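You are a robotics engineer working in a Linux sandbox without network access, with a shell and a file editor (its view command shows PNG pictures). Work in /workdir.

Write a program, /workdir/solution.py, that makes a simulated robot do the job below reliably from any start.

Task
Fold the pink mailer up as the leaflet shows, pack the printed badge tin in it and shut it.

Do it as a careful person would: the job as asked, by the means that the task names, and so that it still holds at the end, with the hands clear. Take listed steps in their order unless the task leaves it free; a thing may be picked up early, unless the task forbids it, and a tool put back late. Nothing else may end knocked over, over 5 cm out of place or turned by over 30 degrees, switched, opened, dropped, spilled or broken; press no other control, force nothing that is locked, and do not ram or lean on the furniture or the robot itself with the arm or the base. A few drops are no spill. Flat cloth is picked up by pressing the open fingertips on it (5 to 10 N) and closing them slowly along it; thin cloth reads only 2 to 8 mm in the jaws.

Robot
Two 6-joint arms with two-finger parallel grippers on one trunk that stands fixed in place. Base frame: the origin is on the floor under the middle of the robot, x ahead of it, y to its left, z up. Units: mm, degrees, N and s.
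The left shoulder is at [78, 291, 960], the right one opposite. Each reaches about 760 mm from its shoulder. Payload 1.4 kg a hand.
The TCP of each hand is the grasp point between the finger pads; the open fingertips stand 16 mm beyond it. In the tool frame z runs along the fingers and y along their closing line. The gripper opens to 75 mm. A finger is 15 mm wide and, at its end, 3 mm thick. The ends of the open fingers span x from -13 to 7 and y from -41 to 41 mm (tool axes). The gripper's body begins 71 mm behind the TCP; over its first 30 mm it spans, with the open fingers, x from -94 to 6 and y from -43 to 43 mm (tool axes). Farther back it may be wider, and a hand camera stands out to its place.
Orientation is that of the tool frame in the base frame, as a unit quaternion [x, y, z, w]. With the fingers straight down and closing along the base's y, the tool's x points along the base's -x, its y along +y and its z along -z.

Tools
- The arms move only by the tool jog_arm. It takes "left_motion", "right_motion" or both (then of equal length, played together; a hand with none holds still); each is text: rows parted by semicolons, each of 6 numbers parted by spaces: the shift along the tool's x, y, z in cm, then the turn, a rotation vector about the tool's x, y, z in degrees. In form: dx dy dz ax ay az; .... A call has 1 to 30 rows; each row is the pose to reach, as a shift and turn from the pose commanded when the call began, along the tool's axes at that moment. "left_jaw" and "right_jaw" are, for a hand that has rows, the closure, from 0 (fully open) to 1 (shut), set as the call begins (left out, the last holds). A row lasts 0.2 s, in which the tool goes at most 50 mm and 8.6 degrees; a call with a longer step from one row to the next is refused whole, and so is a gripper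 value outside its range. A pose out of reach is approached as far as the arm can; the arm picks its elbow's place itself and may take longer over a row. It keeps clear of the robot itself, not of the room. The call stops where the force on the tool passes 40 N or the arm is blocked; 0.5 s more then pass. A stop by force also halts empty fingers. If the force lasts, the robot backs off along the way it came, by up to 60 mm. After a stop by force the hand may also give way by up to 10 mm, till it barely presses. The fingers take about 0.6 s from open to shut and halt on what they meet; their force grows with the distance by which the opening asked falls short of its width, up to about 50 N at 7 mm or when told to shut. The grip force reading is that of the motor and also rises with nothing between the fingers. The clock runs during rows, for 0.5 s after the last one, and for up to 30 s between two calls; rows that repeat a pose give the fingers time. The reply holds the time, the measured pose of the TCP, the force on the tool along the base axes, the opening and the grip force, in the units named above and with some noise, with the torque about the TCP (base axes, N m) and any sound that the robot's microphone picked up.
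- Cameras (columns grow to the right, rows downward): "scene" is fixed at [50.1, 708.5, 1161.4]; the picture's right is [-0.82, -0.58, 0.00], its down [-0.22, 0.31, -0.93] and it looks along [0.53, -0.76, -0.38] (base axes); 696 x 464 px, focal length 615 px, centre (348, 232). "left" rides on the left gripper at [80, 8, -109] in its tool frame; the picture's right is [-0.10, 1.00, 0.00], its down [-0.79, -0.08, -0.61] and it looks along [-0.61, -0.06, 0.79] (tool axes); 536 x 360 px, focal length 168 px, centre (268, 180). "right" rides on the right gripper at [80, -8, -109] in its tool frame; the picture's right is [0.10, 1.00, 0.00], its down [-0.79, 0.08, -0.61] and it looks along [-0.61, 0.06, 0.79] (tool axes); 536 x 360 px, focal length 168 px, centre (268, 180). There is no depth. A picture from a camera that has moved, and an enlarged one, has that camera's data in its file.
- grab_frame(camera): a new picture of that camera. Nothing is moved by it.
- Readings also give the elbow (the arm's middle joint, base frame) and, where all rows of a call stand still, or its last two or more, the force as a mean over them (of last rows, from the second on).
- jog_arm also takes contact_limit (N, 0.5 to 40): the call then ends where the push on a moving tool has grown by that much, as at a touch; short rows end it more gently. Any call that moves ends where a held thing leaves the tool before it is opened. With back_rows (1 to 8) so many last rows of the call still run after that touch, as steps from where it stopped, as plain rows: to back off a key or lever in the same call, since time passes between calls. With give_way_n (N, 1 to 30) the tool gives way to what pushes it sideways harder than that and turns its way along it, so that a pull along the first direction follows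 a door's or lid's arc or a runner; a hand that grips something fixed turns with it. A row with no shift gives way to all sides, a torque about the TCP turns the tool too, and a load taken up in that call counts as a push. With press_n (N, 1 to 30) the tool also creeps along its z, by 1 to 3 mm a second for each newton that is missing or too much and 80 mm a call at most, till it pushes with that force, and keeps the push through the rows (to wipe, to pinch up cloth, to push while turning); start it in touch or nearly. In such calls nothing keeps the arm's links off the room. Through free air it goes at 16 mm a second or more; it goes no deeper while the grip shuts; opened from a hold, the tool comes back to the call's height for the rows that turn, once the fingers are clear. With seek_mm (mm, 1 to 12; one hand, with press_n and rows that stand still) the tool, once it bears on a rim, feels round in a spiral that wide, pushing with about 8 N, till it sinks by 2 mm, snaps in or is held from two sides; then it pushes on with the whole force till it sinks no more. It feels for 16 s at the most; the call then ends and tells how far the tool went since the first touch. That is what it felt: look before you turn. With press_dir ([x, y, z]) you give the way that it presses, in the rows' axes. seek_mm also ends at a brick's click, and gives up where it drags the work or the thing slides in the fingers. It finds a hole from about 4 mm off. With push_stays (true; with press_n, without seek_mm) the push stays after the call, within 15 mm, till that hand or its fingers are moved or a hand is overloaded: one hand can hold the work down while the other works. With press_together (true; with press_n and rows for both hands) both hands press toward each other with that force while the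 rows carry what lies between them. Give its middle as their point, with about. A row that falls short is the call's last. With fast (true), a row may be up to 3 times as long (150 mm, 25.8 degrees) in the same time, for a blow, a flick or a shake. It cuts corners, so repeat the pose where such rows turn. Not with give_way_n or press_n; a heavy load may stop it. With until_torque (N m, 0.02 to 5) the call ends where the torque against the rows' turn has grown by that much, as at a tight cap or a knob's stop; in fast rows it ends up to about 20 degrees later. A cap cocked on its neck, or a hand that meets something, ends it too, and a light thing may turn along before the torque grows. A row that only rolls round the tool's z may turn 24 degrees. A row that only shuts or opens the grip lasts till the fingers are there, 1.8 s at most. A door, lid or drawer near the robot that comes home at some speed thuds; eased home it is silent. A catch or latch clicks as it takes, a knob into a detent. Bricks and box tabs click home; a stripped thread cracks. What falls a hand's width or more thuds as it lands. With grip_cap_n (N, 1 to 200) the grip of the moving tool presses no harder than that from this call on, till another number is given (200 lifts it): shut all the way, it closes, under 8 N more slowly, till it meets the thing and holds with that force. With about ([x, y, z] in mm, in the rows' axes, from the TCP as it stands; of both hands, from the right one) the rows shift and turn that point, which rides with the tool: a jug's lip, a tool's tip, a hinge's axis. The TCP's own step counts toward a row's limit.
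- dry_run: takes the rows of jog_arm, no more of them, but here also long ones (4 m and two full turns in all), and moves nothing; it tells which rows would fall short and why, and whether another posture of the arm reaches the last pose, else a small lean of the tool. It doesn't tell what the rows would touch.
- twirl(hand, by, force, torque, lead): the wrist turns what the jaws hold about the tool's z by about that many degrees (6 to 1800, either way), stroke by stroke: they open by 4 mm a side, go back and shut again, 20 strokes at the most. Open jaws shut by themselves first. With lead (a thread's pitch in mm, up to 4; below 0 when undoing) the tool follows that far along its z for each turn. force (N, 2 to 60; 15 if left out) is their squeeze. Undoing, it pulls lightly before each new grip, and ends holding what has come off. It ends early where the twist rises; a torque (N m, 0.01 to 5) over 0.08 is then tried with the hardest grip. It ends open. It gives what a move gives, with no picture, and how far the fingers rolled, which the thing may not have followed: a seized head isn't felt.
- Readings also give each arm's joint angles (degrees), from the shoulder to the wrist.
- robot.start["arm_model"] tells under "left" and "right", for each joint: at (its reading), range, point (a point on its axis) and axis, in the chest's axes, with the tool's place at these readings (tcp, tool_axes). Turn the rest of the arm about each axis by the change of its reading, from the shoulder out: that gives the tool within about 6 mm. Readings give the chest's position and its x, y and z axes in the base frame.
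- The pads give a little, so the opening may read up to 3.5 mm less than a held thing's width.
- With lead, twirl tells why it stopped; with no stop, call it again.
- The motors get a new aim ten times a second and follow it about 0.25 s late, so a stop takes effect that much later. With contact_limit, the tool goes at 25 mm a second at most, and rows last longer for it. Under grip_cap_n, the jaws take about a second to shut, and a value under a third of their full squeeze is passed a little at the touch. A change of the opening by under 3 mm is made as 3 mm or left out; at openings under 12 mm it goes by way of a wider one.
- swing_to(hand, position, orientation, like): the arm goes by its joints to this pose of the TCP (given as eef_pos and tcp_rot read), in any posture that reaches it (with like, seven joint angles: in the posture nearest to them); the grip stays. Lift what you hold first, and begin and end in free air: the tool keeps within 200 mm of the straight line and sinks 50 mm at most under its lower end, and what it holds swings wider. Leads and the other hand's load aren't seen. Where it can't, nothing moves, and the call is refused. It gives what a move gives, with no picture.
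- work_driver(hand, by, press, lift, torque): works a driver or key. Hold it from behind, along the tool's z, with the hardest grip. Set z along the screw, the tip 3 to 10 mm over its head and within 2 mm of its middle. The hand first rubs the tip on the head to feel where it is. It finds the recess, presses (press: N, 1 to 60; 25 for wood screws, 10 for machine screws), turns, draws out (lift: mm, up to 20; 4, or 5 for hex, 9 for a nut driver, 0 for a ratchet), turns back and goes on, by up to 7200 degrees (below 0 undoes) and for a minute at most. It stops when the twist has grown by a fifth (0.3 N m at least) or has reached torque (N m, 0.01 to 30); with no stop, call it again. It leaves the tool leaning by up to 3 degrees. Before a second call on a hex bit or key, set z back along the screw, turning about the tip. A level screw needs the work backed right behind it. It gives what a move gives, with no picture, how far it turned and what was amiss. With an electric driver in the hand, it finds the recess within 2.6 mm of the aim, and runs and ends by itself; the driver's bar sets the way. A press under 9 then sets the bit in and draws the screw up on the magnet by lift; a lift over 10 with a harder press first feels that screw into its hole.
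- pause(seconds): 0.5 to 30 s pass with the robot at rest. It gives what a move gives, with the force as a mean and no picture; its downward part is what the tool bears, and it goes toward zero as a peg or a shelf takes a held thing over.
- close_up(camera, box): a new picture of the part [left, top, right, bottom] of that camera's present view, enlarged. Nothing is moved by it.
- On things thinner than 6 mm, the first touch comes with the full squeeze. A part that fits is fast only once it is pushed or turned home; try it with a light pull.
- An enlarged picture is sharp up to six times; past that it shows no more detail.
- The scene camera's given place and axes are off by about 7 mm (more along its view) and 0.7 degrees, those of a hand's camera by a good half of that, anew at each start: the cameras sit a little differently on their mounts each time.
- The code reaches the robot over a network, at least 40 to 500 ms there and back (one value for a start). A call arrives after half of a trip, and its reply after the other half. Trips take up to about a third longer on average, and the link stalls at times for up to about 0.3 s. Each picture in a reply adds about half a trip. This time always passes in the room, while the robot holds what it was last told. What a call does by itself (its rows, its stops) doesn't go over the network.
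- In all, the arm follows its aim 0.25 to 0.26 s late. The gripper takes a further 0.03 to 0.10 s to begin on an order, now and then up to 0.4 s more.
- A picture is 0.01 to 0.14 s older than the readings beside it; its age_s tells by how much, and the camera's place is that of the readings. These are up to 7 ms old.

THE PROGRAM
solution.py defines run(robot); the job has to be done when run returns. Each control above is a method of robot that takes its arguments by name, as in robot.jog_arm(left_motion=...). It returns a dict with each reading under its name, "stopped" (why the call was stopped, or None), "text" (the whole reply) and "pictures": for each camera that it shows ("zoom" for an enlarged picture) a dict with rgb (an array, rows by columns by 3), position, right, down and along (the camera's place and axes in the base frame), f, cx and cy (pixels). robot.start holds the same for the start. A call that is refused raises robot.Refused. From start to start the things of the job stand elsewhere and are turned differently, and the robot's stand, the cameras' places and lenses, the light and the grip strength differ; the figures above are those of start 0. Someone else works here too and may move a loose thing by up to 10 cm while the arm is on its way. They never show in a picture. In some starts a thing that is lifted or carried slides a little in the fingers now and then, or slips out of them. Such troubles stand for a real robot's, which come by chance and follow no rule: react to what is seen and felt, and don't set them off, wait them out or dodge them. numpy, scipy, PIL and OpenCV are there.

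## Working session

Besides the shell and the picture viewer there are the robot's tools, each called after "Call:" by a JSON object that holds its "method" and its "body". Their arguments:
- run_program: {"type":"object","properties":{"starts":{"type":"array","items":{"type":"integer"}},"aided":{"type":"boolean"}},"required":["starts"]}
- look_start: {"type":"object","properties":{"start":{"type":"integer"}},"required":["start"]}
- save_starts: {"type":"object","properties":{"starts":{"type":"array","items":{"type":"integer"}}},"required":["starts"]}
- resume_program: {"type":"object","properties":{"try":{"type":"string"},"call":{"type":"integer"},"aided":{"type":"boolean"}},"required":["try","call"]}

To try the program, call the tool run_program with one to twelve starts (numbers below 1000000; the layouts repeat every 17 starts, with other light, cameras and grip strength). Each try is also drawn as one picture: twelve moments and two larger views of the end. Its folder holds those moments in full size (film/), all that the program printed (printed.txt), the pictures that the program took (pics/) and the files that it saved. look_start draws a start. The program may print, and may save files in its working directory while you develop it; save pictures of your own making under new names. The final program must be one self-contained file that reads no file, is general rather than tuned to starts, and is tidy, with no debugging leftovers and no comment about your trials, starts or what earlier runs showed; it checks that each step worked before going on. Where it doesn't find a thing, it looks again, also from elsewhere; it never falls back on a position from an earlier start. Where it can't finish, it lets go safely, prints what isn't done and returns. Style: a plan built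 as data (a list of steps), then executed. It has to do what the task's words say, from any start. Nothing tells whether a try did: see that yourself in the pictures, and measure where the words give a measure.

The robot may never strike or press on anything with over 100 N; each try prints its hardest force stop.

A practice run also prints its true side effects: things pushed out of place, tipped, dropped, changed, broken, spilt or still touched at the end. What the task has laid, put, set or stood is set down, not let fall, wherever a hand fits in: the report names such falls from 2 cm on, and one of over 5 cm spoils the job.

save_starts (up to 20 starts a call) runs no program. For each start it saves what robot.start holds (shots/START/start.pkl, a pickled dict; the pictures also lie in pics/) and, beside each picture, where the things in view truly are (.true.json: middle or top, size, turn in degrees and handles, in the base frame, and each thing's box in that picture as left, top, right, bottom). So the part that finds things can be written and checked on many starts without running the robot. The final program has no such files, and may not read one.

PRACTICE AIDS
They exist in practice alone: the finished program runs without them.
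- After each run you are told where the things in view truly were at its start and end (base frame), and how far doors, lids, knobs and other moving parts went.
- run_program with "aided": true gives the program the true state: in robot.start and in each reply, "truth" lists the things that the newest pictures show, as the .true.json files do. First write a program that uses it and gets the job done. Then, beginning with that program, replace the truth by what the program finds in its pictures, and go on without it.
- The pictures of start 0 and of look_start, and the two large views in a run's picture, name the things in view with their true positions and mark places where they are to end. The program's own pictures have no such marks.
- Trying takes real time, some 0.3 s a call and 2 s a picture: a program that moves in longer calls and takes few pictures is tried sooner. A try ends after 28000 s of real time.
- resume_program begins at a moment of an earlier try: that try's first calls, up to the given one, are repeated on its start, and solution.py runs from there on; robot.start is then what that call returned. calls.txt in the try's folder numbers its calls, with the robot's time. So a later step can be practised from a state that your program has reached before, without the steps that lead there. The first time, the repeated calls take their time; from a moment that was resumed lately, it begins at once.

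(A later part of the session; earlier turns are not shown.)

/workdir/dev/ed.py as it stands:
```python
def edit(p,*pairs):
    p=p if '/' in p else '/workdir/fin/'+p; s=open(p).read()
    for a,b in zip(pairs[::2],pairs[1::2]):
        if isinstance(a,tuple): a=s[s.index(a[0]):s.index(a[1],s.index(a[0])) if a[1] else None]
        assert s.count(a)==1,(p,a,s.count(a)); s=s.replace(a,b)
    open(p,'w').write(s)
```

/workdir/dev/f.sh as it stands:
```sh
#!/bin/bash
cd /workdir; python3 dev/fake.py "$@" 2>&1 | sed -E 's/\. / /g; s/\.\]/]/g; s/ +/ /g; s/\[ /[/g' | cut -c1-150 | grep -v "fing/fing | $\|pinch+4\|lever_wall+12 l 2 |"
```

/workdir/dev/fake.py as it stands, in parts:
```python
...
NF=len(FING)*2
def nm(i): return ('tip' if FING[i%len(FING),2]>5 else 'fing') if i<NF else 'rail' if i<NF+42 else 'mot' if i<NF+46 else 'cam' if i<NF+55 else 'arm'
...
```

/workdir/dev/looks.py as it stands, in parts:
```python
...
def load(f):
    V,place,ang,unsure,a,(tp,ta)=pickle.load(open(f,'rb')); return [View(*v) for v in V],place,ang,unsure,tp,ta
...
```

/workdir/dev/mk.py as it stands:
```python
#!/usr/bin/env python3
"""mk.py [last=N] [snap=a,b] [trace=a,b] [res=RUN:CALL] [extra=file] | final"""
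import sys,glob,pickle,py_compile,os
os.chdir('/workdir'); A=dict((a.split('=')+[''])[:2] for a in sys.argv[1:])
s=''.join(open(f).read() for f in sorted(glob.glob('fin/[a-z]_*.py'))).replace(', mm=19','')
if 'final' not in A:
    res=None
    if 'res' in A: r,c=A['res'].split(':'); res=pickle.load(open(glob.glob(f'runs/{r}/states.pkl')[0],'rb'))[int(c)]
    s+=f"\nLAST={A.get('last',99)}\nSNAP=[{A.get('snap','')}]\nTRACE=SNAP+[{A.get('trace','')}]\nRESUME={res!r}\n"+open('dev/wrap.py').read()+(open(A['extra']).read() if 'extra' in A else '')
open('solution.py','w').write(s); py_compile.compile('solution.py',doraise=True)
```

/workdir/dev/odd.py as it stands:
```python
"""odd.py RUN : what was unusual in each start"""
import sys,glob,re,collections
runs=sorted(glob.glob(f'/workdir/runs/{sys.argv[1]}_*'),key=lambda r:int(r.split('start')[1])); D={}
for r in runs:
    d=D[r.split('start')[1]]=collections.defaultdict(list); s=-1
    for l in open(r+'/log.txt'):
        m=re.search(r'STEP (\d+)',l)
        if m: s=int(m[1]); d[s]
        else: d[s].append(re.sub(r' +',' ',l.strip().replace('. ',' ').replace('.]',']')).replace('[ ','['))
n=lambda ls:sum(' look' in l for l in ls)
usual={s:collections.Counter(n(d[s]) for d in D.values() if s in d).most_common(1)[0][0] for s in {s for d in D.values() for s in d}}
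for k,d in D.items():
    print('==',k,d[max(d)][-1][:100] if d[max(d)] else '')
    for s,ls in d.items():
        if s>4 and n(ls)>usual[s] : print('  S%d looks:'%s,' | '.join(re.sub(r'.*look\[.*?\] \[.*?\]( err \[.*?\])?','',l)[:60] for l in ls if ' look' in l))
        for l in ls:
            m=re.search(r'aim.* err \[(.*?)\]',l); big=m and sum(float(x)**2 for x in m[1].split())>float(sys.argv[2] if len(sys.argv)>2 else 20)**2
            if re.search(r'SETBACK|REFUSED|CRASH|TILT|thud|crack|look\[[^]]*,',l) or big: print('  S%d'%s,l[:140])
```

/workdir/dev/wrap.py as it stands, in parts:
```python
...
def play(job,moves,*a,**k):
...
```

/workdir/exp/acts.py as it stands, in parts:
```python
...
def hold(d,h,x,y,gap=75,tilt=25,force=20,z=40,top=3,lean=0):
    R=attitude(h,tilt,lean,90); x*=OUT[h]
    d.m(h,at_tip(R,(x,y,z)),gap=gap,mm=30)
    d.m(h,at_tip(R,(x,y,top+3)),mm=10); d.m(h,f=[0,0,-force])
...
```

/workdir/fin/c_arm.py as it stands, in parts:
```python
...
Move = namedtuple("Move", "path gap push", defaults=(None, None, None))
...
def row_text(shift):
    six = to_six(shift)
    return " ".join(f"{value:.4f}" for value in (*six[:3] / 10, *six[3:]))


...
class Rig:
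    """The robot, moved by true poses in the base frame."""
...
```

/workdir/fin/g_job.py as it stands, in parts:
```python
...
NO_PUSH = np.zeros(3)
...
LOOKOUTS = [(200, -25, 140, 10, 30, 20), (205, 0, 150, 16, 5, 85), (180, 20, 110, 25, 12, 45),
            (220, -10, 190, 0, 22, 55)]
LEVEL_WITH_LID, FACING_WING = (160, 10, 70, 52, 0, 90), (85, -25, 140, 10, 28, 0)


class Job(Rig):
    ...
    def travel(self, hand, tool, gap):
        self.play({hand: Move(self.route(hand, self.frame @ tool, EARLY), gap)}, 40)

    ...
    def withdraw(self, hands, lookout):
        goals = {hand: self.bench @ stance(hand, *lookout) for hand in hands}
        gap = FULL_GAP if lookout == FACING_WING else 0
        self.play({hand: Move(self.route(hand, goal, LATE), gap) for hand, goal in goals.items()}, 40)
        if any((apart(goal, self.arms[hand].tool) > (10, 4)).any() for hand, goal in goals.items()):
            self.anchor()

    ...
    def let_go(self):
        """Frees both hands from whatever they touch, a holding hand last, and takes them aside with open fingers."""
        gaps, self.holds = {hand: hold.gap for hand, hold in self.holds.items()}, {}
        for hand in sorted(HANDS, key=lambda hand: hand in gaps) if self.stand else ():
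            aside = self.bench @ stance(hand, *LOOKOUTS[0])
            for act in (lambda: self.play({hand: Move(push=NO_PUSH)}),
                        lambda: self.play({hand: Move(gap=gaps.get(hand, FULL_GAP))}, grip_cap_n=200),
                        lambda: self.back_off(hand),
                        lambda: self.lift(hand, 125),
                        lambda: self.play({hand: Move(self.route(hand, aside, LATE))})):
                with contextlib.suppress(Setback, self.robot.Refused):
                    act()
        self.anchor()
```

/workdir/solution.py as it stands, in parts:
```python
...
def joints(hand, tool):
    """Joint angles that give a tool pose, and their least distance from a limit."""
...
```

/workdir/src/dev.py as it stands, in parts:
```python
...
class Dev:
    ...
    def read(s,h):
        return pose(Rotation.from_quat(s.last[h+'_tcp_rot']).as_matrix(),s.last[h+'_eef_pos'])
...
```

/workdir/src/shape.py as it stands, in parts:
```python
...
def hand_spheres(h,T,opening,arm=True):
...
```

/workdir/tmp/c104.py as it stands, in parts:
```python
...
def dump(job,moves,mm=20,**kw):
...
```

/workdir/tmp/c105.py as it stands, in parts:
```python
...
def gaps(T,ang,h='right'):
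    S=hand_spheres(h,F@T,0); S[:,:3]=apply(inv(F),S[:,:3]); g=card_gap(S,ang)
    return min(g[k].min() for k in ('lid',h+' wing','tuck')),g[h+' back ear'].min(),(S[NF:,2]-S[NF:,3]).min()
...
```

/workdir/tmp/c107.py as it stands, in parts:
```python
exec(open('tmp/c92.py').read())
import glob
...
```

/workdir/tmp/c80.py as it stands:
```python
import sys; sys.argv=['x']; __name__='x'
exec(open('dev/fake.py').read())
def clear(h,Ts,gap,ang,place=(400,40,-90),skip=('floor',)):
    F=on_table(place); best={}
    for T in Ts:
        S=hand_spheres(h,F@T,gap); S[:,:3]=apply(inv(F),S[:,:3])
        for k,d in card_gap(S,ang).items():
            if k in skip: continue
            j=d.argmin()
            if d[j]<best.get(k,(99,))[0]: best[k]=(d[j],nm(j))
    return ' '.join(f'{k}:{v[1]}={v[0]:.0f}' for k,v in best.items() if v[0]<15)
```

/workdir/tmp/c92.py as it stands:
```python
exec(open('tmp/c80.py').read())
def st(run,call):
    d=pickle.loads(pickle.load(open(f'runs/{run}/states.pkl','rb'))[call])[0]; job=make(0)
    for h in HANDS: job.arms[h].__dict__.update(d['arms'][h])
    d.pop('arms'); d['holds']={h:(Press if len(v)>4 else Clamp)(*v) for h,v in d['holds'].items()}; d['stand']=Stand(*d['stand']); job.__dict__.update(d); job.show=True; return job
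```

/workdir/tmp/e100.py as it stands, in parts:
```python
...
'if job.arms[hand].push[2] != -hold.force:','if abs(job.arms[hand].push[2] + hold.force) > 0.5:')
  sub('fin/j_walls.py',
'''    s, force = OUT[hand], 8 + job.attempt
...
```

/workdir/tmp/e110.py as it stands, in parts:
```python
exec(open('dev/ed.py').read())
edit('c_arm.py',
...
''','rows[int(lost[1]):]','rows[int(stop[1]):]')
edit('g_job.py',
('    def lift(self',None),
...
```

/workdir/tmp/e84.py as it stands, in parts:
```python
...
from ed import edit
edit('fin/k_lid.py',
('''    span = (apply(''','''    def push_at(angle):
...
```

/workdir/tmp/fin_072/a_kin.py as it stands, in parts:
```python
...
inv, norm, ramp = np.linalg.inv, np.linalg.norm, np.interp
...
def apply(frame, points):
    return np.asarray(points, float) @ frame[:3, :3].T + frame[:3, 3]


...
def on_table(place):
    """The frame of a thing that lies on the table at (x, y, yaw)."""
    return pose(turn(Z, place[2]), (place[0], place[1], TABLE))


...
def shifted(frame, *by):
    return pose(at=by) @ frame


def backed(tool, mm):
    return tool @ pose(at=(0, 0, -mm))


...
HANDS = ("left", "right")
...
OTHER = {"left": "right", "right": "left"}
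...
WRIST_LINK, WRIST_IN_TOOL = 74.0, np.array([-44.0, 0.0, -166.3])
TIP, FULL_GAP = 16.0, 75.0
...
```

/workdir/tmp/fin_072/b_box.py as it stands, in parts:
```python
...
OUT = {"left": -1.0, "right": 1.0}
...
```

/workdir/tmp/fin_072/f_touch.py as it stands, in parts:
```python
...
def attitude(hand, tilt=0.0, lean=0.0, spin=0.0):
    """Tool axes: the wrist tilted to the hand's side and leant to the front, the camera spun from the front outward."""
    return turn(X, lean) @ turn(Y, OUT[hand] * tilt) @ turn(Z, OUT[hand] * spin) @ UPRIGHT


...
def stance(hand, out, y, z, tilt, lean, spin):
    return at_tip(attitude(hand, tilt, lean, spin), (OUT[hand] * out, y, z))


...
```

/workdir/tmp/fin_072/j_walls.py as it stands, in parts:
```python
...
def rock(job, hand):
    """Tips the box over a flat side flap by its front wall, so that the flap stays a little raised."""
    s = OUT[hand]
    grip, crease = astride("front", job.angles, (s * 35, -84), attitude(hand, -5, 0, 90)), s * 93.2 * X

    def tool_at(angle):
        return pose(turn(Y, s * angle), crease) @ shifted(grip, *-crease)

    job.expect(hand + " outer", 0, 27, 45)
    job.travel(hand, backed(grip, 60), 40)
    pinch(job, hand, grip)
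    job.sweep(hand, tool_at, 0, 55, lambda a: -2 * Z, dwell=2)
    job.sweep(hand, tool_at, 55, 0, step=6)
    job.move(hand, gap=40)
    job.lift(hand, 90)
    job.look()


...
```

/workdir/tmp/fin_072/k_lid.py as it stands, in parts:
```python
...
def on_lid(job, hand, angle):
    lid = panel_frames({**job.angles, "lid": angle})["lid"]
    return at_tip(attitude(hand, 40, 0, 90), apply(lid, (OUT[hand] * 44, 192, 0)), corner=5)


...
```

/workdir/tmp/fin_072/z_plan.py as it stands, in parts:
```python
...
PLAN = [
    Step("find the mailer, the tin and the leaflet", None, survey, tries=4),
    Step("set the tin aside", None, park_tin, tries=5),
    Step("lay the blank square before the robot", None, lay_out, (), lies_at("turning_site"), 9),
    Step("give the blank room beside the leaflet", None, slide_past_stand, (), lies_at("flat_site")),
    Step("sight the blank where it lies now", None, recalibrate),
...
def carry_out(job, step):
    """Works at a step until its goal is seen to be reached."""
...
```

```bash
cd /workdir; cp tmp/final_072.py solution.py; python3 dev/odd.py 074 26 | cut -c1-250
```

```text
== 85 [675] END t=1679
  S20 looks:  ro=49 rt=45(57) ri=45(30) |  ro=90 rt=79 ri=99 |  rt=77(90) ri=99(90)
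  S20 [370] SETBACK roll_side+6 INJECTED
  S29 [575] SETBACK bend_tuck+12 INJECTED
== 86 [685] END t=1582
  S5 [120] SETBACK lever_wall+14 INJECTED
  S9 looks:  |  lfe=28 |  front=20 lfe=31
  S28 looks:  rw=81 |  rw=90
  S28 [560] SETBACK crease_wing+14 INJECTED
== 87 [678] END t=1613
  S21 looks:  lo=48 lt=44(57) li=44(28) rt=90 ri=90 |  lo=88 lt=79 li=99 |  lt=78(90) li=99(89)
  S21 [417] SETBACK curl_flap+20 INJECTED
  S33 [656] SETBACK press_lid+3 INJECTED
== 88 [729] END t=1645
  S2 [78] drag+10 l aim [-38 153 6] err [-41 -22 -5] push [3 1 -8] gap 0.0
  S9 looks:  lfe=10 |  lfe=32 |  front=20
  S20 looks:  |  ro=90 rt=78 ri=99 |  rt=77(90) ri=99(89)
  S20 [406] SETBACK curl_flap+19 INJECTED
  S33 looks:  lid=47 |  lid=90 tuck=88
  S33 [679] REFUSED swing_to it found no way there; nothing moved
  S33 [679] SETBACK reach_lid+4 INJECTED
== 89 [762] END t=1863
  S2 [53] look[(0.21), (0.95)] [336 77 35] err [-3 -2 -0]
  S2 [77] look[(0.24), (0.9)] [293 2 -4] err [-3 -2 -0]
  S2 [90] look[(0.2), (0.93)] [290 -6 -19] err [-4 -2 -0]
  S2 [103] drag+10 l aim [-45 151 6] err [-53 -25 -4] push [3 1 -8] gap 0.0
  S2 [113] look[(0.34), (0.89)] [223 31 -66] err [-4 -2 -0]
  S8 looks:  |  back=65 lw=-1 | 
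  S8 [254] look[(0.27), (0.93)] [350 7 -78] err [-3 -1 -0] back=65 lw=-1
  S9 [285] SETBACK lever_wall+14 INJECTED
  S23 looks:  | 
  S23 [569] SETBACK carry_box+6 INJECTED
== 90 [652] GAVE UP it doesn't stay as it should
  S21 looks:  lo=49 lt=45(57) li=44(29) rfe=90 rt=90 ri=90 |  lo=88 lt=79 li=99 |  lt=78(90) li=99(89)
  S21 [387] SETBACK curl_flap+20 INJECTED
  S30 [569] SETBACK crease_tuck+22 INJECTED
  S32 looks:  tuck=88(81) lw=86 rw=77(71) |  lid=14 tuck=81 rw=70 ri=90(86) |  ri=90(86) |  lid=12 rt=90(95) ri=90(85)
  S32 [616] crease_lid+17 r aim [-0 -49 92] err [-29 32 56] push [0 0 -1] gap 0.0
  S32 [630] crease_lid+17 r aim [-0 -50 90] err [-29 33 58] push [0 0 -1] gap 0.0
  S32 [644] crease_lid+17 r aim [0 -50 91] err [-32 33 58] push [0 0 -1] gap 0.0
  S32 [652] SETBACK withdraw+3 it doesn't stay as it should
== 91 [662] END t=1388
  S9 looks:  lfe=4 |  lfe=22 |  front=19 lfe=32
  S18 looks:  |  |  lo=22
  S18 [326] SETBACK pinch+4 INJECTED
  S24 [489] SETBACK bend_wing+9 INJECTED
== 92 [376] GAVE UP left hand out of reach, approached as far as the arm can: row 11 (row 11: the arm woul
  S7 [128] SETBACK push_back_wall+18 INJECTED
  S7 [130] let_go+11 l aim [-18 20 34] err [23 1 22] push [0 0 0] gap 74.4
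  S18 looks:  rfe=90(97) rbe=98(94) |  rfe=90(97) rbe=94 |  rfe=89(97) rbe=91 |  rfe=88(97)
  S18 [316] SETBACK rock+9 left hand out of reach, approached as far as the arm can: row 11 (row 11: the arm would meet the other arm; short by 3.
  S18 [337] SETBACK rock+9 left hand out of reach, approached as far as the arm can: row 11 (row 11: the arm would meet the other arm; short by 5.
  S18 [358] SETBACK rock+9 left hand out of reach, approached as far as the arm can: row 11 (row 11: the arm would meet the other arm; short by 3.
  S18 [376] SETBACK withdraw+3 left hand out of reach, approached as far as the arm can: row 11 (row 11: the arm would meet the other arm; short b
== 93 [680] END t=1555
  S12 looks:  front=58 back=81 tuck=1 lbe=-19(-11) lt=-4(1) rw=-0 |  front=84 lfe=-3 lbe=-14(-11) rfe=-11
  S12 [232] SETBACK push_through+7 INJECTED
  S12 [253] look[(0.44), (0.92)] [439 44 -103] err [4 -4 -0] front=58 back=81 tuck=1 lbe=-19(-11) lt=-4(1) rw=-0
  S20 looks:  front=86 li=5(1) |  li=5(1) ro=89 rt=78 ri=99 |  rt=76(90) ri=99(90)
  S32 [629] SETBACK crease_lid+17 INJECTED
== 94 [686] END t=1495
  S6 looks:  back=34 |  back=47
  S9 looks:  |  |  lfe=18 |  front=20 lfe=31
  S14 [293] SETBACK fold_ear+19 INJECTED
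  S33 looks:  lid=43 |  lid=90 tuck=88
  S33 [636] SETBACK shut_lid+28 INJECTED
== 96 [724] END t=1563
  S6 [162] SETBACK push_back_wall+18 INJECTED
  S6 [186] look[(0.17), (0.29), (0.88)] [330 24 -58] err [6 -0 -0] back=46 lw=2
  S8 looks:  |  back=83 | 
  S20 looks:  back=88 lo=18(20) rbe=89 |  ro=89 rt=79 ri=99 |  rt=77(90) ri=99(89)
  S27 looks:  |  rw=63
  S27 [586] SETBACK pinch+2 INJECTED
== 97 [694] END t=1570
  S20 looks:  front=83 ro=90 rt=78(74) ri=99(105) |  ri=99(104) |  front=88 rt=76(90) ri=99(90)
  S20 [365] SETBACK roll_side+12 INJECTED
  S22 looks:  lt=90 li=90 | 
  S22 [449] SETBACK carry_tin+6 stopped in row 9 (right hand): the held thing left the tool; the commanded pose is now the measured one
  S33 looks:  |  lid=90 tuck=88
  S33 [644] SETBACK shut_lid+25 INJECTED
```

```bash
cd /workdir && sed -n '/STEP 28/,$p' runs/074_start90/log.txt | cut -c1-170; cat dev/fake.py | cut -c1-260
```

```text
[536] STEP 28 crease the right wing t=1231
[539]     crease_wing+14 r aim [ 60.  59. 115.] err [-6. 14.  7.] push [-3.  4.  0.] gap 50.2
[547]   look[(0.95)] [379. -37. -95.] err [-2.  0. -0.]  rw=88
[548] STEP 29 bend the tuck flap t=1259
[561]   look[(0.96)] [379. -39. -95.] err [-2. -2. -0.]  tuck=26
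[562] STEP 30 crease the tuck flap t=1292
[569] SETBACK crease_tuck+22 INJECTED
[571]     let_go+11 r aim [ 17.   8. 103.] err [-11.   1.   7.] push [0. 0. 0.] gap 74.6
[587]   look[(0.95)] [379. -38. -96.] err [-2. -0. -0.]  tuck=88(81) lw=86 rw=82(71)
[588] STEP 31 bring the box between the hands t=1345
[600]   look[(0.91)] [385.  -1. -94.] err [-2. -2. -0.]  lw=89 rw=82(71)
[601] STEP 32 crease the lid t=1372
[610]   look[(0.96)] [385.   0. -94.] err [-2. -1. -0.]  tuck=88(81) lw=86 rw=77(71)
[616]     crease_lid+17 r aim [ -0. -49.  92.] err [-29.  32.  56.] push [ 0.  0. -1.] gap 0.0
[617]     crease_lid+18 r aim [ -0.  -7. 148.] err [-9. -0. 11.] push [0. 0. 0.] gap 0.0
[624]   look[(0.98)] [368.  13. -92.] err [-2. -1. -0.]  lid=14 tuck=81 rw=70 ri=90(86)
[630]     crease_lid+17 r aim [ -0. -50.  90.] err [-29.  33.  58.] push [ 0.  0. -1.] gap 0.0
[631]     crease_lid+18 r aim [ -0.  -9. 147.] err [-10.   0.  11.] push [0. 0. 0.] gap 0.0
[638]   look[(0.97)] [352.  27. -89.] err [-2. -0. -0.]  ri=90(86)
[644]     crease_lid+17 r aim [  0. -50.  91.] err [-32.  33.  58.] push [ 0.  0. -1.] gap 0.0
[652]   look[(0.95)] [369.  42. -74.] err [-1. -0. -0.]  lid=12 rt=90(95) ri=90(85)
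[652] SETBACK withdraw+3 it doesn't stay as it should
[652] GAVE UP it doesn't stay as it should
"""fake.py layouts first last [show] : ideal dry run"""
import sys,glob,pickle
exec(''.join(open(f).read() for f in sorted(glob.glob('fin/[a-z]_*.py'))))
exec(open('src/shape.py').read())
np.set_printoptions(precision=0,suppress=True,linewidth=200)
NF=len(FING)*2
def nm(i): return ('tip' if FING[i%len(FING),2]>5 else 'fing') if i<NF else 'rail' if i<NF+42 else 'mot' if i<NF+46 else 'cam' if i<NF+55 else 'arm'
def card_gap(S,ang):
    out={}
    for k,F in panel_frames(ang).items():
        p=apply(inv(F),S[:,:3]); o=PANELS[k][3]; a=o[:,None];e=np.roll(o,-1,0)[:,None]-a
        t=np.clip(((p[:,:2]-a)*e).sum(-1)/(e*e).sum(-1),0,1); d2=np.linalg.norm(p[:,:2]-a-t[...,None]*e,axis=-1).min(0)*~inside(o,p)
        out[k]=np.hypot(d2,p[:,2]-1.4)-1.4-S[:,3]
    return out
class R0:
    start={h+k:v for h in HANDS for k,v in (('_tcp_rot',[0,1,0,0]),('_eef_pos',[380,70+SIDE[h]*210,880]),('_finger_gap',0),('_joint angles',[0]*7))}; Refused=KeyError; pause=staticmethod(lambda **k:None)
LIM={'jm':6,'trunk':0,'tab':8,'arms':28,'stand':8}
def play(job,moves,mm=20,**kw):
    fr=sys._getframe(1); free=mm>=20
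    while fr.f_code.co_name in ('move','travel','lift','sweep','<lambda>'): fr=fr.f_back
    job.clicks+=1
    for h,m in moves.items():
        arm=job.arms[h]; w={}; hit={}; Ts=[]
        if m.gap is not None: arm.gap=m.gap if m.gap!=50 else 54
        for T in m.path or []:
            k=int(max(apart(arm.aim,T)/(10,8)))+1; Ts+=[between(arm.aim,T,(j+1)/k) for j in range(k)]; arm.aim=T
        def lo(k,v,x=''):
            if k not in w or v<w[k][0]: w[k]=(v,x)
        for i,T in enumerate(Ts if job.show else []):
            q,mg=joints(h,T); lo('jm',mg,'q%d'%np.minimum(q-JOINT_RANGE[:,0],JOINT_RANGE[:,1]-q).argmin()); S=hand_spheres(h,T,arm.gap)
            hub,cam,tip=apply(T,[WRIST_IN_TOOL,(88,0,-120),(0,0,16)]); lo('trunk',hub[0]-ramp(abs(hub[1]),(120,200),(255,205)),'hub'); lo('trunk',cam[0]-185,'cam'); lo('trunk',tip[0]-195,'tip')
            up=S[:,2]-S[:,3]-740; up[[j for j in range(NF) if FING[j%len(FING),2]>-15]]=99; lo('tab',up.min(),nm(up.argmin()))
            c=job.stand.clearance(S[:,:3])-S[:,3]; lo('stand',c.min(),nm(c.argmin()))
            if len(moves)==1 or i==len(Ts)-1 and h=='right':
                A={h:(T,arm.gap),OTHER[h]:(job.arms[OTHER[h]].aim,job.arms[OTHER[h]].gap)}; g=arms_gap(*A['left'],*A['right']); lo('arms',g[0],nm(g[1][0])+'/'+nm(g[1][1]))
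            S[:,:3]=apply(inv(job.frame),S[:,:3])
            if free:
                for k,dd in card_gap(S,job.angles).items():
                    for j in np.where(dd<6)[0]: v=hit.setdefault(k+':'+nm(j),[99,i,i]); v[0]=min(v[0],dd[j]); v[2]=i
        bad=' '.join(f'{k}={v:.0f}{x}' for k,(v,x) in w.items() if v<LIM[k])
        if bad or hit: print('     ',f'{fr.f_code.co_name}+{fr.f_lineno-fr.f_code.co_firstlineno}',h[0],len(Ts),bad,'|',' '.join(f'{k}={v[0]:.0f}@{v[1]}-{v[2]}' for k,v in hit.items()))
Rig.play=play; Rig.anchor=lambda *a:None; Rig.shoot=Rig.view=lambda *a:None; Arm.tool=property(lambda s:getattr(s,'aim',s.reading))
fit_mailer=lambda v,p,a,*x:(p,a,1); find_tin=lambda *a,**k:job.tin
def calibrate(job,bench):
    for v in SURVEY: job.play({h:Move(job.route(h,on_table(bench)@stance(h,*v)),0) for h in HANDS},40)
_drag=drag
def drag(job,spots,course,*a):
    if job.show: print('   drag',*[v[:2] for v in spots.values()],job.place,course[-1])
    _drag(job,spots,course,*a)
L=pickle.load(open('dev/layouts.pkl','rb'))
def make(i):
    job=Job(R0); job.place,job.tin,st,job.front_edge,job.right_edge=L[i]; job.stand=Stand(*st); choose_sites(job); return job
if __name__=='__main__':
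  for i in (L if sys.argv[1]=='all' else map(int,sys.argv[1].split(','))):
    job=make(i); print('==',i,job.flat_site,job.tin)
    for n,step in list(enumerate(PLAN))[1:int(sys.argv[3])+1]:
        job.show=n>=int(sys.argv[2]); t=job.tin
        if job.show and len(sys.argv)>4: print(' ',n,step.name)
        try: carry_out(job,step)
        except Setback as e: print('FAIL',n,e); break
        if t is not job.tin and job.show: print('   tin',job.tin)
```

```bash
cd /workdir && cat src/shape.py | cut -c1-220; cat > tmp/c111.py <<'EOF'
"""audit of arm-arm clearance of ORDERED poses over saved states"""
import sys,glob,pickle,collections
RUNS=sys.argv[1:]
src=open('dev/fake.py').read().replace('Rig.play=play;','')
c80=open('tmp/c80.py').read().replace("exec(open('dev/fake.py').read())","exec(src)")
exec(open('tmp/c92.py').read().replace("exec(open('tmp/c80.py').read())","exec(c80)"))
def one(run):
    W={}
    def send(job,orders,*a,**k):
        fr=sys._getframe(2)
        while fr.f_code.co_name in ('move','travel','lift','rise','sweep','<lambda>','pinch'): fr=fr.f_back
        job.clicks+=1
        for h in HANDS:
            if h+'_jaw' in k: g=75*(1-k[h+'_jaw']); job.arms[h].gap=54 if abs(g-50)<.1 else max(g,2.6)
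        for o in orders[::-2]:
            T={h:o.get(h,job.arms[h].ordered) for h in HANDS}
            A,B=(hand_spheres(h,T[h],job.arms[h].gap)[NF:] for h in HANDS)
            D=norm(A[:,None,:3]-B[None,:,:3],axis=-1)-A[:,None,3]-B[None,:,3]; i,j=np.unravel_index(D.argmin(),D.shape)
            key=(job.n,f'{fr.f_code.co_name}+{fr.f_lineno-fr.f_code.co_firstlineno}')
            W[key]=min(W.get(key,(999,)),(D.min(),nm(i+NF)+'/'+nm(j+NF)))
    Rig.send=send
    S=pickle.load(open(f'runs/{run}/states.pkl','rb'))
    for call in S:
        n=pickle.loads(S[call])[1]
        if 5<=n<35 and n!=22:
            job=st(run,call); job.n=n
            try: carry_out(job,PLAN[n])
            except Setback as e: pass
    return run,W
import multiprocessing as mp
runs=[r.split('/')[1] for p in RUNS for r in sorted(glob.glob(f'runs/{p}*'))]
q=mp.Queue(); out=[]
import os; N=os.cpu_count()
def work(rs):
    for r in rs: q.put(one(r))
ps=[mp.Process(target=work,args=(runs[i::N],)) for i in range(N)]
[p.start() for p in ps]; out=dict(q.get() for r in runs); pickle.dump(out,open('tmp/c111.pkl','wb'))
for key in sorted({k for W in out.values() for k in W}):
    v=sorted((W[key][0],r[-2:],W[key][1]) for r,W in out.items() if key in W)
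    if v[0][0]<45: print(key,v[0][2],' '.join(f'{a:.0f}({b})' for a,b,c in v[:3]),'med %.0f'%v[len(v)//2][0])
EOF
nproc; time OMP_NUM_THREADS=1 timeout 550 python3 tmp/c111.py 074
```

```text
def finger_spheres():
    out=[]
    for z in (15,12,8,4,0,-5,-11,-18,-26,-34,-43,-52,-60):
        back=np.interp(z,[-62,-33,16],[-94,-48,-6]); th=np.interp(z,[-54,-11,16],[22,6.7,2])
        for x in np.linspace(5,back+1,max(3,int((6-back)/7))):
            t=max(2,th*np.interp(x,[back,back/2,6],[.3,1,1]))
            out.append((min(x,6-t/2),t/2,z,t/2))
    return np.array(out)
FING=finger_spheres()
def hand_spheres(h,T,opening,arm=True):
    s=SIDE[h]; f=FING+[0,opening/2,0,0]
    P=list(f)+list(f*[1,-1,1,1])
    P+=[(x,y,-80,9) for x in np.linspace(-85,-3,7) for y in np.linspace(-34,34,6)]
    P+=[(-44,0,z,30) for z in (-105,-125,-145,-166)]
    P+=[(x,8*s,-122,7) for x in range(-10,80,12)]+[(88,8*s,-120,18)]
    P=np.array(P); P[:,:3]=apply(T,P[:,:3])
    if not arm: return P
    q=joints(h,T)[0]; sh,el,wr,hub,_=arm_points(h,q); ac=turn(Z,-s*q[0])[:,1]; fw=np.cross(ac,unit(wr-hub))
    E=[(*(hub+fw*50),32),(*(hub+fw*25),30),(*((hub+wr)/2),33),(*wr,36)]+[(*(wr+(el-wr)*t),34) for t in (.15,.3,.45,.6,.8,1)]
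    return np.vstack([P,E])
def arms_gap(TL,gl,TR,gr):
    a=hand_spheres('left',TL,gl);b=hand_spheres('right',TR,gr)
    d=np.linalg.norm(a[:,None,:3]-b[None,:,:3],axis=-1)-a[:,None,3]-b[None,:,3]
    return d.min(),np.unravel_index(d.argmin(),d.shape)
2Traceback (most recent call last):
  File "/workdir/tmp/c111.py", line 6, in <module>
    exec(open('tmp/c92.py').read().replace("exec(open('tmp/c80.py').read())","exec(c80)"))
    ~~~~^^^^^^^^^^^^^^^^^^^^^^^^^^^^^^^^^^^^^^^^^^^^^^^^^^^^^^^^^^^^^^^^^^^^^^^^^^^^^^^^^^
  File "<string>", line 1, in <module>
  File "<string>", line 2, in <module>
  File "<string>", line 42
    Rig.anchor=lambda *a:None; Rig.shoot=Rig.view=lambda *a:None; Arm.tool=property(lambda s:getattr(s,'aim',s.reading))
                                                                                                                        ^
IndentationError: unindent does not match any outer indentation level

real	0m0.048s
user	0m0.036s
sys	0m0.008s
```

```bash
cd /workdir && sed -i "s/replace('Rig.play=play;','')/replace('Rig.play=play; ','')/" tmp/c111.py && time OMP_NUM_THREADS=1 timeout 550 python3 tmp/c111.py 074 2>&1 | tail -40
```

```text
   drag (-132.0, -25) (132.0, -25) [346.  46. -89.] [400.  40. -90.]
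   drag (-132.0, -25) (132.0, -25) [370.  41. -84.] [406.  40. -90.]
   drag (-132.0, -25) (132.0, -25) [327.  34. -82.] [400.  40. -90.]
   drag (-132.0, -25) (132.0, -25) [ 285. -113.  -85.] [400.  40. -90.]
   drag (-132.0, -25) (132.0, -25) [372.  46. -89.] [404.  40. -90.]
   drag (-132.0, -25) (132.0, -25) [345.  35. -83.] [400.  40. -90.]
   drag (-132.0, -25) (132.0, -25) [331.  22. -58.] [406.  40. -90.]
(18, 'rock+10') arm/rail 17(92) 28(87) 29(88) med 33
(18, 'rock+12') arm/rail 42(92) 56(88) 57(97) med 61
(18, 'rock+13') arm/rail 42(92) 56(88) 57(97) med 61
(18, 'rock+14') arm/rail 23(92) 35(87) 36(88) med 38
(18, 'rock+9') arm/rail 17(92) 28(87) 29(88) med 31
(18, 'withdraw+3') arm/rail 27(92) 35(87) 37(89) med 39
(19, 'rock+10') rail/arm 20(93) 27(94) 33(90) med 39
(19, 'rock+14') rail/arm 27(93) 34(94) 39(90) med 46
(19, 'rock+9') rail/arm 20(93) 27(94) 33(90) med 39
(19, 'withdraw+3') rail/arm 29(93) 35(94) 40(90) med 48
(20, 'roll_side+10') rail/rail 44(94) 45(87) 47(89) med 48
(20, 'roll_side+11') rail/rail 44(94) 45(87) 47(89) med 48
(20, 'roll_side+12') rail/rail 44(94) 45(87) 47(89) med 48
(20, 'roll_side+15') rail/arm 39(97) 40(88) 40(94) med 43
(20, 'roll_side+18') rail/arm 39(97) 42(88) 42(94) med 44
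(20, 'roll_side+19') rail/rail 44(94) 45(87) 47(89) med 48
(20, 'roll_side+20') rail/rail 44(94) 45(87) 46(88) med 47
(20, 'roll_side+21') rail/rail 45(87) 47(89) 47(90) med 48
(20, 'roll_side+7') rail/rail 44(94) 45(87) 47(89) med 48
(21, 'roll_side+10') rail/rail 43(97) 43(87) 46(90) med 49
(21, 'roll_side+11') rail/rail 43(97) 43(87) 46(90) med 49
(21, 'roll_side+12') rail/rail 43(97) 43(87) 46(90) med 49
(21, 'roll_side+15') arm/rail 41(89) 44(87) 45(94) med 48
(21, 'roll_side+18') arm/rail 42(89) 43(97) 43(87) med 47
(21, 'roll_side+19') rail/rail 43(97) 43(87) 46(90) med 49
(21, 'roll_side+20') rail/rail 43(97) 43(87) 43(88) med 48
(21, 'roll_side+21') rail/rail 43(87) 44(97) 46(88) med 49
(21, 'roll_side+7') rail/rail 43(97) 43(87) 46(90) med 49
(21, 'withdraw+3') rail/rail 43(87) 44(97) 50(89) med 51
(33, 'reach_lid+4') rail/rail 24(87) 27(94) 28(97) med 31
(33, 'shut_lid+24') rail/rail 35(97) 41(96) 45(87) med 48
(33, 'shut_lid+25') rail/rail 35(97) 41(96) 45(87) med 48
(33, 'shut_lid+33') rail/rail 21(87) 22(97) 24(94) med 27
real	0m58.404s
user	1m49.151s
sys	0m0.213s
```

```bash
cd /workdir && cat > tmp/e112.py <<'EOF'
exec(open('dev/ed.py').read())
edit('g_job.py',
'LEVEL_WITH_LID, FACING_WING = (160, 10, 70, 52, 0, 90), (85, -25, 140, 10, 28, 0)\n',
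'LEVEL_WITH_LID, FACING_WING = (160, 10, 70, 52, 0, 90), (85, -25, 140, 10, 28, 0)\nOUT_OF_THE_WAY = (265, 0, 150, 16, 5, 85)\n',
('        """Frees both hands','                        lambda: self.back_off'),
'''        """Frees both hands from whatever they touch, a holding hand last, and takes them aside."""
        gaps, self.holds = {hand: hold.gap for hand, hold in self.holds.items()}, {}
        for hand in sorted(HANDS, key=lambda hand: hand in gaps) if self.stand else ():
            gap = gaps.get(hand, FULL_GAP if self.arms[hand].gap > 1 else 0)
            aside = self.bench @ stance(hand, *LOOKOUTS[0])
            for act in (lambda: self.play({hand: Move(push=NO_PUSH)}),
                        lambda: self.play({hand: Move(gap=gap)}, grip_cap_n=200),
''')
edit('j_walls.py','''    job.travel(hand, backed(grip, 60), 40)
''','''    job.withdraw([OTHER[hand]], OUT_OF_THE_WAY)
    job.travel(hand, backed(grip, 60), 40)
''')
edit('k_lid.py','attitude(hand, 40, 0, 90), apply(lid, (OUT[hand] * 44, 192, 0))','attitude(hand, 42, 0, 90), apply(lid, (OUT[hand] * 52, 192, 0))')
EOF
python3 tmp/e112.py && sed -i 's/v\[0\]\[0\]<45/v[0][0]<40/' tmp/c111.py && time OMP_NUM_THREADS=1 timeout 570 python3 tmp/c111.py 074 065 066 068 2>&1 | grep -v drag | tail -30
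```

```text
(20, 'roll_side+10') rail/rail 35(24) 41(47) 43(44) med 51
(20, 'roll_side+11') rail/rail 35(24) 41(47) 43(44) med 51
(20, 'roll_side+12') rail/rail 35(24) 41(47) 43(44) med 51
(20, 'roll_side+15') rail/arm 22(24) 36(46) 37(47) med 45
(20, 'roll_side+18') rail/arm 23(24) 37(46) 39(97) med 45
(20, 'roll_side+19') rail/rail 35(24) 41(47) 43(44) med 51
(20, 'roll_side+20') rail/rail 33(24) 41(47) 43(44) med 48
(20, 'roll_side+21') rail/rail 33(24) 44(47) 45(87) med 49
(20, 'roll_side+7') rail/rail 35(24) 41(47) 43(44) med 51
(20, 'withdraw+3') rail/rail 36(24) 44(47) 46(87) med 52
(21, 'roll_side+10') rail/rail 28(24) 41(46) 43(97) med 49
(21, 'roll_side+11') rail/rail 28(24) 41(46) 43(97) med 49
(21, 'roll_side+12') rail/rail 28(24) 41(46) 43(97) med 49
(21, 'roll_side+15') rail/rail 31(24) 41(47) 41(89) med 48
(21, 'roll_side+18') rail/rail 28(24) 41(46) 42(89) med 47
(21, 'roll_side+19') rail/rail 28(24) 41(46) 43(97) med 49
(21, 'roll_side+20') rail/rail 28(24) 41(46) 43(97) med 48
(21, 'roll_side+21') rail/rail 28(24) 43(36) 43(54) med 49
(21, 'roll_side+7') rail/rail 28(24) 41(46) 43(97) med 49
(21, 'withdraw+3') rail/rail 31(24) 43(87) 44(36) med 51
(33, 'reach_lid+4') rail/rail 26(24) 35(47) 36(87) med 43
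(33, 'shut_lid+24') rail/rail 33(24) 35(46) 35(97) med 47
(33, 'shut_lid+25') rail/rail 33(24) 35(46) 35(97) med 47
(33, 'shut_lid+33') rail/rail 21(24) 32(47) 33(46) med 38
real	2m59.411s
user	5m30.613s
sys	0m0.239s
```

```bash
cd /workdir && python3 - <<'EOF'
s=open('tmp/c111.py').read()
a=s.index("        for o in orders[::-2]:"); b=s.index("    Rig.send=send")
s=s[:a]+'''        for h in orders[0]:
            key=(job.n,f'{fr.f_code.co_name}+{fr.f_lineno-fr.f_code.co_firstlineno}',h)
            W.setdefault(key,[]).extend(o[h] for o in orders[1:])
'''+s[b:]
s=s[:s.index("for key in sorted")].replace('c111.pkl','c113.pkl').replace("job.n=n","job.n=n; job.show=False; globals()['job']=job").replace(" and n!=22","")
open('tmp/c113.py','w').write(s)
EOF
time OMP_NUM_THREADS=1 timeout 570 python3 tmp/c113.py 074 065 066 068 2>&1 | tail; cat > tmp/c114.py <<'EOF'
exec(open('tmp/c80.py').read())
out=pickle.load(open('tmp/c113.pkl','rb'))
def marg(T):
    hub,cam,tip=apply(T,[WRIST_IN_TOOL,(88,0,-120),(0,0,16)])
    return min((hub[0]-ramp(abs(hub[1]),(120,200),(245,195)),'hub'),(cam[0]-180,'cam'),(tip[0]-190,'tip'))
for key in sorted({k for W in out.values() for k in W}):
    v=sorted((*min(map(marg,W[key])),r[-2:]) for r,W in out.items() if key in W)
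    if v[0][0]<6: print(*key,v[0][1],' '.join(f'{a:.0f}({c})' for a,b,c in v[:4]),'med %.0f'%v[len(v)//2][0])
EOF
python3 tmp/c114.py
```

```text
5 lever_wall+14 left hub -15(38) -5(89) -4(21) 34(36) med 82
5 lever_wall+15 left hub -15(38) -5(89) -4(21) 34(36) med 82
5 withdraw+3 left cam 2(32) 2(25) 3(49) 3(33) med 11
6 withdraw+3 left cam 2(25) 2(32) 3(49) 3(33) med 12
7 push_back_wall+18 left cam -49(38) 1(21) 1(89) 5(96) med 69
7 push_back_wall+19 left cam -45(38) 5(21) 5(89) 9(96) med 73
7 push_back_wall+20 left cam -29(38) 22(21) 22(89) 24(96) med 89
7 push_back_wall+21 left cam -6(96) 3(38) 78(89) 80(21) med 149
7 withdraw+3 left cam -5(96) 2(25) 3(49) 3(32) med 11
8 withdraw+3 left cam 2(96) 2(25) 3(49) 3(33) med 11
8 withdraw+3 right cam -0(50) 1(33) 2(25) 2(93) med 13
9 lever_wall+10 left cam -8(25) -8(33) -7(93) -7(94) med 6
9 lever_wall+11 left cam -6(25) -6(33) -5(93) -5(94) med 7
9 lever_wall+12 left cam 6(25) 6(33) 8(93) 8(94) med 17
10 push_front_wall+14 left hub -4(94) -3(36) -2(92) -0(49) med 9
10 push_front_wall+15 left hub -4(94) -3(36) -2(92) -0(49) med 9
11 flatten_ear+13 left hub -25(36) -25(92) -23(19) -23(49) med -14
11 flatten_ear+14 left hub -19(36) -18(92) -16(19) -16(49) med -7
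11 flatten_ear+15 left hub -6(36) -5(92) -4(19) -3(49) med 5
11 flatten_ear+17 left hub -0(36) 1(92) 2(49) 4(19) med 11
11 flatten_ear+19 left hub -0(36) 1(92) 2(49) 4(19) med 11
11 flatten_ear+20 left hub -1(36) 0(92) 2(49) 3(19) med 10
11 flatten_ear+21 left hub -1(36) 0(92) 2(49) 3(19) med 10
11 flatten_ear+22 left hub -17(36) -15(92) -13(49) -13(19) med -6
11 withdraw+3 left hub 3(36) 4(92) 5(49) 7(19) med 14
real	2m40.022s
user	4m52.528s
sys	0m0.556s
```

```bash
cd /workdir && cat > tmp/c115.py <<'EOF'
exec(open('tmp/c114.py').read().split('for key in sorted')[0])
R={r[-2:]:W for r,W in out.items()}
P=[]
for n,w,h,r in [(5,'lever_wall+14','left','89'),(7,'push_back_wall+18','left','89'),(9,'lever_wall+10','left','25'),(10,'push_front_wall+14','left','94'),(11,'flatten_ear+13','left','36'),(11,'flatten_ear+13','left','92'),(11,'flatten_ear+22','left','36'),(5,'withdraw+3','left','32'),(8,'withdraw+3','right','50')]:
    T=min(R[r][n,w,h],key=marg); o=OTHER[h]
    P.append((f'{n} {w} {r} m={marg(T)[0]:.0f}',{h:T.tolist(),o:(on_table((420,0,-90))@stance(o,380,0,150,16,5,85)).tolist()},h,(-1,0,0)))
for n,w,w2,r in [(20,'roll_side+15','roll_side+7','24'),(33,'shut_lid+33','reach_lid+4','24')]:
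    L_=R[r][n,w2,'left'][-1]; T=min(R[r][n,w,'right'],key=lambda T:(lambda A,B:(norm(A[:,None,:3]-B[None,:,:3],axis=-1)-A[:,None,3]-B[None,:,3]).min())(hand_spheres('left',L_,0)[NF:],hand_spheres('right',T,0)[NF:]))
    P.append((f'{n} {w} {r}',{'left':L_.tolist(),'right':T.tolist()},'left',(0,-1,0)))
s=''.join(open(f).read() for f in ('fin/a_kin.py','fin/b_box.py','fin/c_arm.py'))+f'\nP={P!r}\n'+'''
def run(robot):
    rig=Rig(robot)
    for name,Ts,h,d in P:
        offs=list(range(-60,61,5)); d=np.array(d)
        m={k+'_motion':';'.join(row_text(inv(rig.arms[k].reading)@shifted(np.array(T),*(d*o*(k==h)))) for o in offs) for k,T in Ts.items()}
        try: t=robot.dry_run(**m)['text']
        except robot.Refused as e: t='REFUSED %s'%e
        f=re.search(r'rows? (\\d+)',t); print(name,'first short at offset',f and offs[int(f[1])-1],'|',t[:60],'...',(re.findall(r'would meet [^;]*',t) or [''])[0])
'''
open('solution.py','w').write(s)
EOF
python3 tmp/c115.py && python3 -m py_compile solution.py
```

```text
(no output)
```

Call:
{"method": "run_program", "body": {"starts": [92], "aided": true}}

```text
start 92: the program ran to its end; ended at 5 s after 11 calls; force stops 0; side effects: none; picture: runs/075_start92/film.png
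truly, at the start (base frame, mm): pink mailer middle [414.0, 132.0, 741.0], turned -99.0 degrees; printed badge tin middle [447.0, -219.0, 752.0], turned 117.0 degrees; pink mailer inside top [418.0, 131.0, 743.0], turned -99.0 degrees; pink mailer left front ear middle [350.0, 257.0, 741.0], turned to -0.0 degrees (shut 90.0, open 0.0); pink mailer front wall middle [332.0, 144.0, 741.0], turned to 0.0 degrees (shut 90.0, open 0.0); pink mailer left outer wall middle [432.0, 250.0, 741.0], turned to -0.0 degrees (shut 90.0, open 0.0); pink mailer left wall top middle [437.0, 280.0, 741.0], turned to 0.0 degrees (shut 90.0, open 0.0); pink mailer left inner wall middle [441.0, 309.0, 741.0], turned to 0.0 degrees (shut 90.0, open 0.0); pink mailer left back ear middle [512.0, 233.0, 741.0], turned to 0.0 degrees (shut 90.0, open 0.0); pink mailer back wall middle [496.0, 119.0, 741.0], turned to -0.0 degrees (shut 90.0, open 0.0); pink mailer right front ear middle [316.0, 31.0, 741.0], turned to -0.0 degrees (shut 90.0, open 0.0); pink mailer right outer wall middle [396.0, 13.0, 741.0], turned to -0.0 degrees (shut 90.0, open 0.0); pink mailer right wall top middle [391.0, -16.0, 741.0], turned to 0.0 degrees (shut 90.0, open 0.0); pink mailer right back ear middle [477.0, 6.0, 741.0], turned to 0.0 degrees (shut 90.0, open 0.0); pink mailer left lid wing middle [593.0, 207.0, 741.0], turned to 0.0 degrees (shut 90.0, open 0.0); pink mailer lid middle [576.0, 107.0, 741.0], turned to -0.0 degrees (shut 90.0, open 0.0)
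truly, at the end (base frame, mm): pink mailer middle [414.0, 132.0, 741.0], turned -99.0 degrees; printed badge tin middle [447.0, -219.0, 752.0], turned 117.0 degrees; pink mailer inside top [418.0, 131.0, 743.0], turned -99.0 degrees; pink mailer left front ear middle [350.0, 257.0, 741.0], turned to -0.0 degrees (shut 90.0, open 0.0); pink mailer front wall middle [332.0, 144.0, 741.0], turned to 0.0 degrees (shut 90.0, open 0.0); pink mailer left outer wall middle [432.0, 250.0, 741.0], turned to -0.0 degrees (shut 90.0, open 0.0); pink mailer left wall top middle [437.0, 280.0, 741.0], turned to 0.0 degrees (shut 90.0, open 0.0); pink mailer left inner wall middle [441.0, 309.0, 741.0], turned to 0.0 degrees (shut 90.0, open 0.0); pink mailer left back ear middle [512.0, 233.0, 741.0], turned to 0.0 degrees (shut 90.0, open 0.0); pink mailer back wall middle [496.0, 119.0, 741.0], turned to -0.0 degrees (shut 90.0, open 0.0); pink mailer right front ear middle [316.0, 31.0, 741.0], turned to -0.0 degrees (shut 90.0, open 0.0); pink mailer right outer wall middle [396.0, 13.0, 741.0], turned to -0.0 degrees (shut 90.0, open 0.0); pink mailer right wall top middle [391.0, -16.0, 741.0], turned to 0.0 degrees (shut 90.0, open 0.0); pink mailer right back ear middle [477.0, 6.0, 741.0], turned to 0.0 degrees (shut 90.0, open 0.0); pink mailer left lid wing middle [593.0, 207.0, 741.0], turned to 0.0 degrees (shut 90.0, open 0.0); pink mailer lid middle [576.0, 107.0, 741.0], turned to -0.0 degrees (shut 90.0, open 0.0)
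truly, parts that move: pink mailer left front ear turns from 90 (shut) to 0 (open) degrees: -0 at the start, -0 to -0 on the way, -0 at the end; pink mailer front wall turns from 90 (shut) to 0 (open) degrees: 0 at the start, 0 to 0 on the way, 0 at the end; pink mailer left outer wall turns from 90 (shut) to 0 (open) degrees: -0 at the start, -0 to -0 on the way, -0 at the end; pink mailer left wall top turns from 90 (shut) to 0 (open) degrees: 0 at the start, 0 to 0 on the way, 0 at the end; pink mailer left inner wall turns from 90 (shut) to 0 (open) degrees: 0 at the start, 0 to 0 on the way, 0 at the end; pink mailer left back ear turns from 90 (shut) to 0 (open) degrees: 0 at the start, 0 to 0 on the way, 0 at the end; pink mailer back wall turns from 90 (shut) to 0 (open) degrees: -0 at the start, -0 to -0 on the way, -0 at the end; pink mailer right front ear turns from 90 (shut) to 0 (open) degrees: -0 at the start, -0 to -0 on the way, -0 at the end
5 lever_wall+14 89 m=-5 first short at offset 40 | left hand would fall short: row 21, 22, 23, 24, 25 (row 21:  ... would meet the robot's body
7 push_back_wall+18 89 m=1 first short at offset 10 | left hand would fall short: row 15, 16, 17, 18, 19, 20, 21,  ... would meet the robot's body
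9 lever_wall+10 25 m=-8 first short at offset None | every row is in reach ... 
10 push_front_wall+14 94 m=-4 first short at offset 35 | left hand would fall short: row 20, 21, 22, 23, 24, 25 (row  ... would meet the robot's body
11 flatten_ear+13 36 m=-25 first short at offset 20 | left hand would fall short: row 17, 18, 19, 20, 21, 22, 23,  ... would meet the robot's body
11 flatten_ear+13 92 m=-25 first short at offset 25 | left hand would fall short: row 18, 19, 20, 21, 22, 23, 24,  ... would meet the robot's body
11 flatten_ear+22 36 m=-17 first short at offset 50 | left hand would fall short: row 23, 24, 25 (row 23: the arm  ... would meet the robot's body
5 withdraw+3 32 m=2 first short at offset 50 | left hand would fall short: row 23, 24, 25 (row 23: the arm  ... would meet the robot's body
8 withdraw+3 50 m=-0 first short at offset None | every row is in reach ... 
20 roll_side+15 24 first short at offset 10 | left hand would fall short: row 15, 16, 17, 18, 19, 20, 21,  ... would meet the other arm
33 shut_lid+33 24 first short at offset None | every row is in reach ...
```

```bash
cd /workdir && python3 dev/mk.py final && awk 'length>120' solution.py | head && wc -l solution.py && python3 dev/mock.py 2 | tail -3 && python3 dev/mock.py 4 inject | tail -3 && rm -rf tmp/fin_076 && cp -r fin tmp/fin_076 && cp solution.py tmp/final_076.py; dev/f.sh 2 18 19 | cut -c1-200; dev/f.sh 2 33 34 | cut -c1-200
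```

```text
1932 solution.py
The mailer is folded, packed and shut.
[array([0.00334348, 0.00029764]), array([0.00820263, 0.00044312])]
mock ok t=1278 calls=571
xxxxxxxxxxxxxxxxxxxThe mailer is folded, packed and shut.
[array([0.00068172, 0.00013573]), array([8.84488585e-04, 9.19420096e-05])]
mock ok t=1304 calls=639
== 2 [329 40 -87] [322 -163 -21]
== 2 [329 40 -87] [322 -163 -21]
FAIL 23 the card is not in the fingers
```

```bash
cd /workdir && cat > tmp/c116.py <<'EOF'
exec(open('tmp/c114.py').read().split('for key in sorted')[0])
for key in sorted({k for W in out.values() for k in W}):
    if key[0] in (18,19,33,34):
        v=sorted((min(joints(key[2],T)[1] for T in W[key][::3]),r[-2:]) for r,W in out.items() if key in W)
        if v[0][0]<6: print(*key,' '.join(f'{a:.0f}({c})' for a,c in v[:3]),'med %.0f'%v[len(v)//2][0])
EOF
python3 tmp/c116.py; cmp solution.py tmp/final_076.py && echo same
```

```text
same
```

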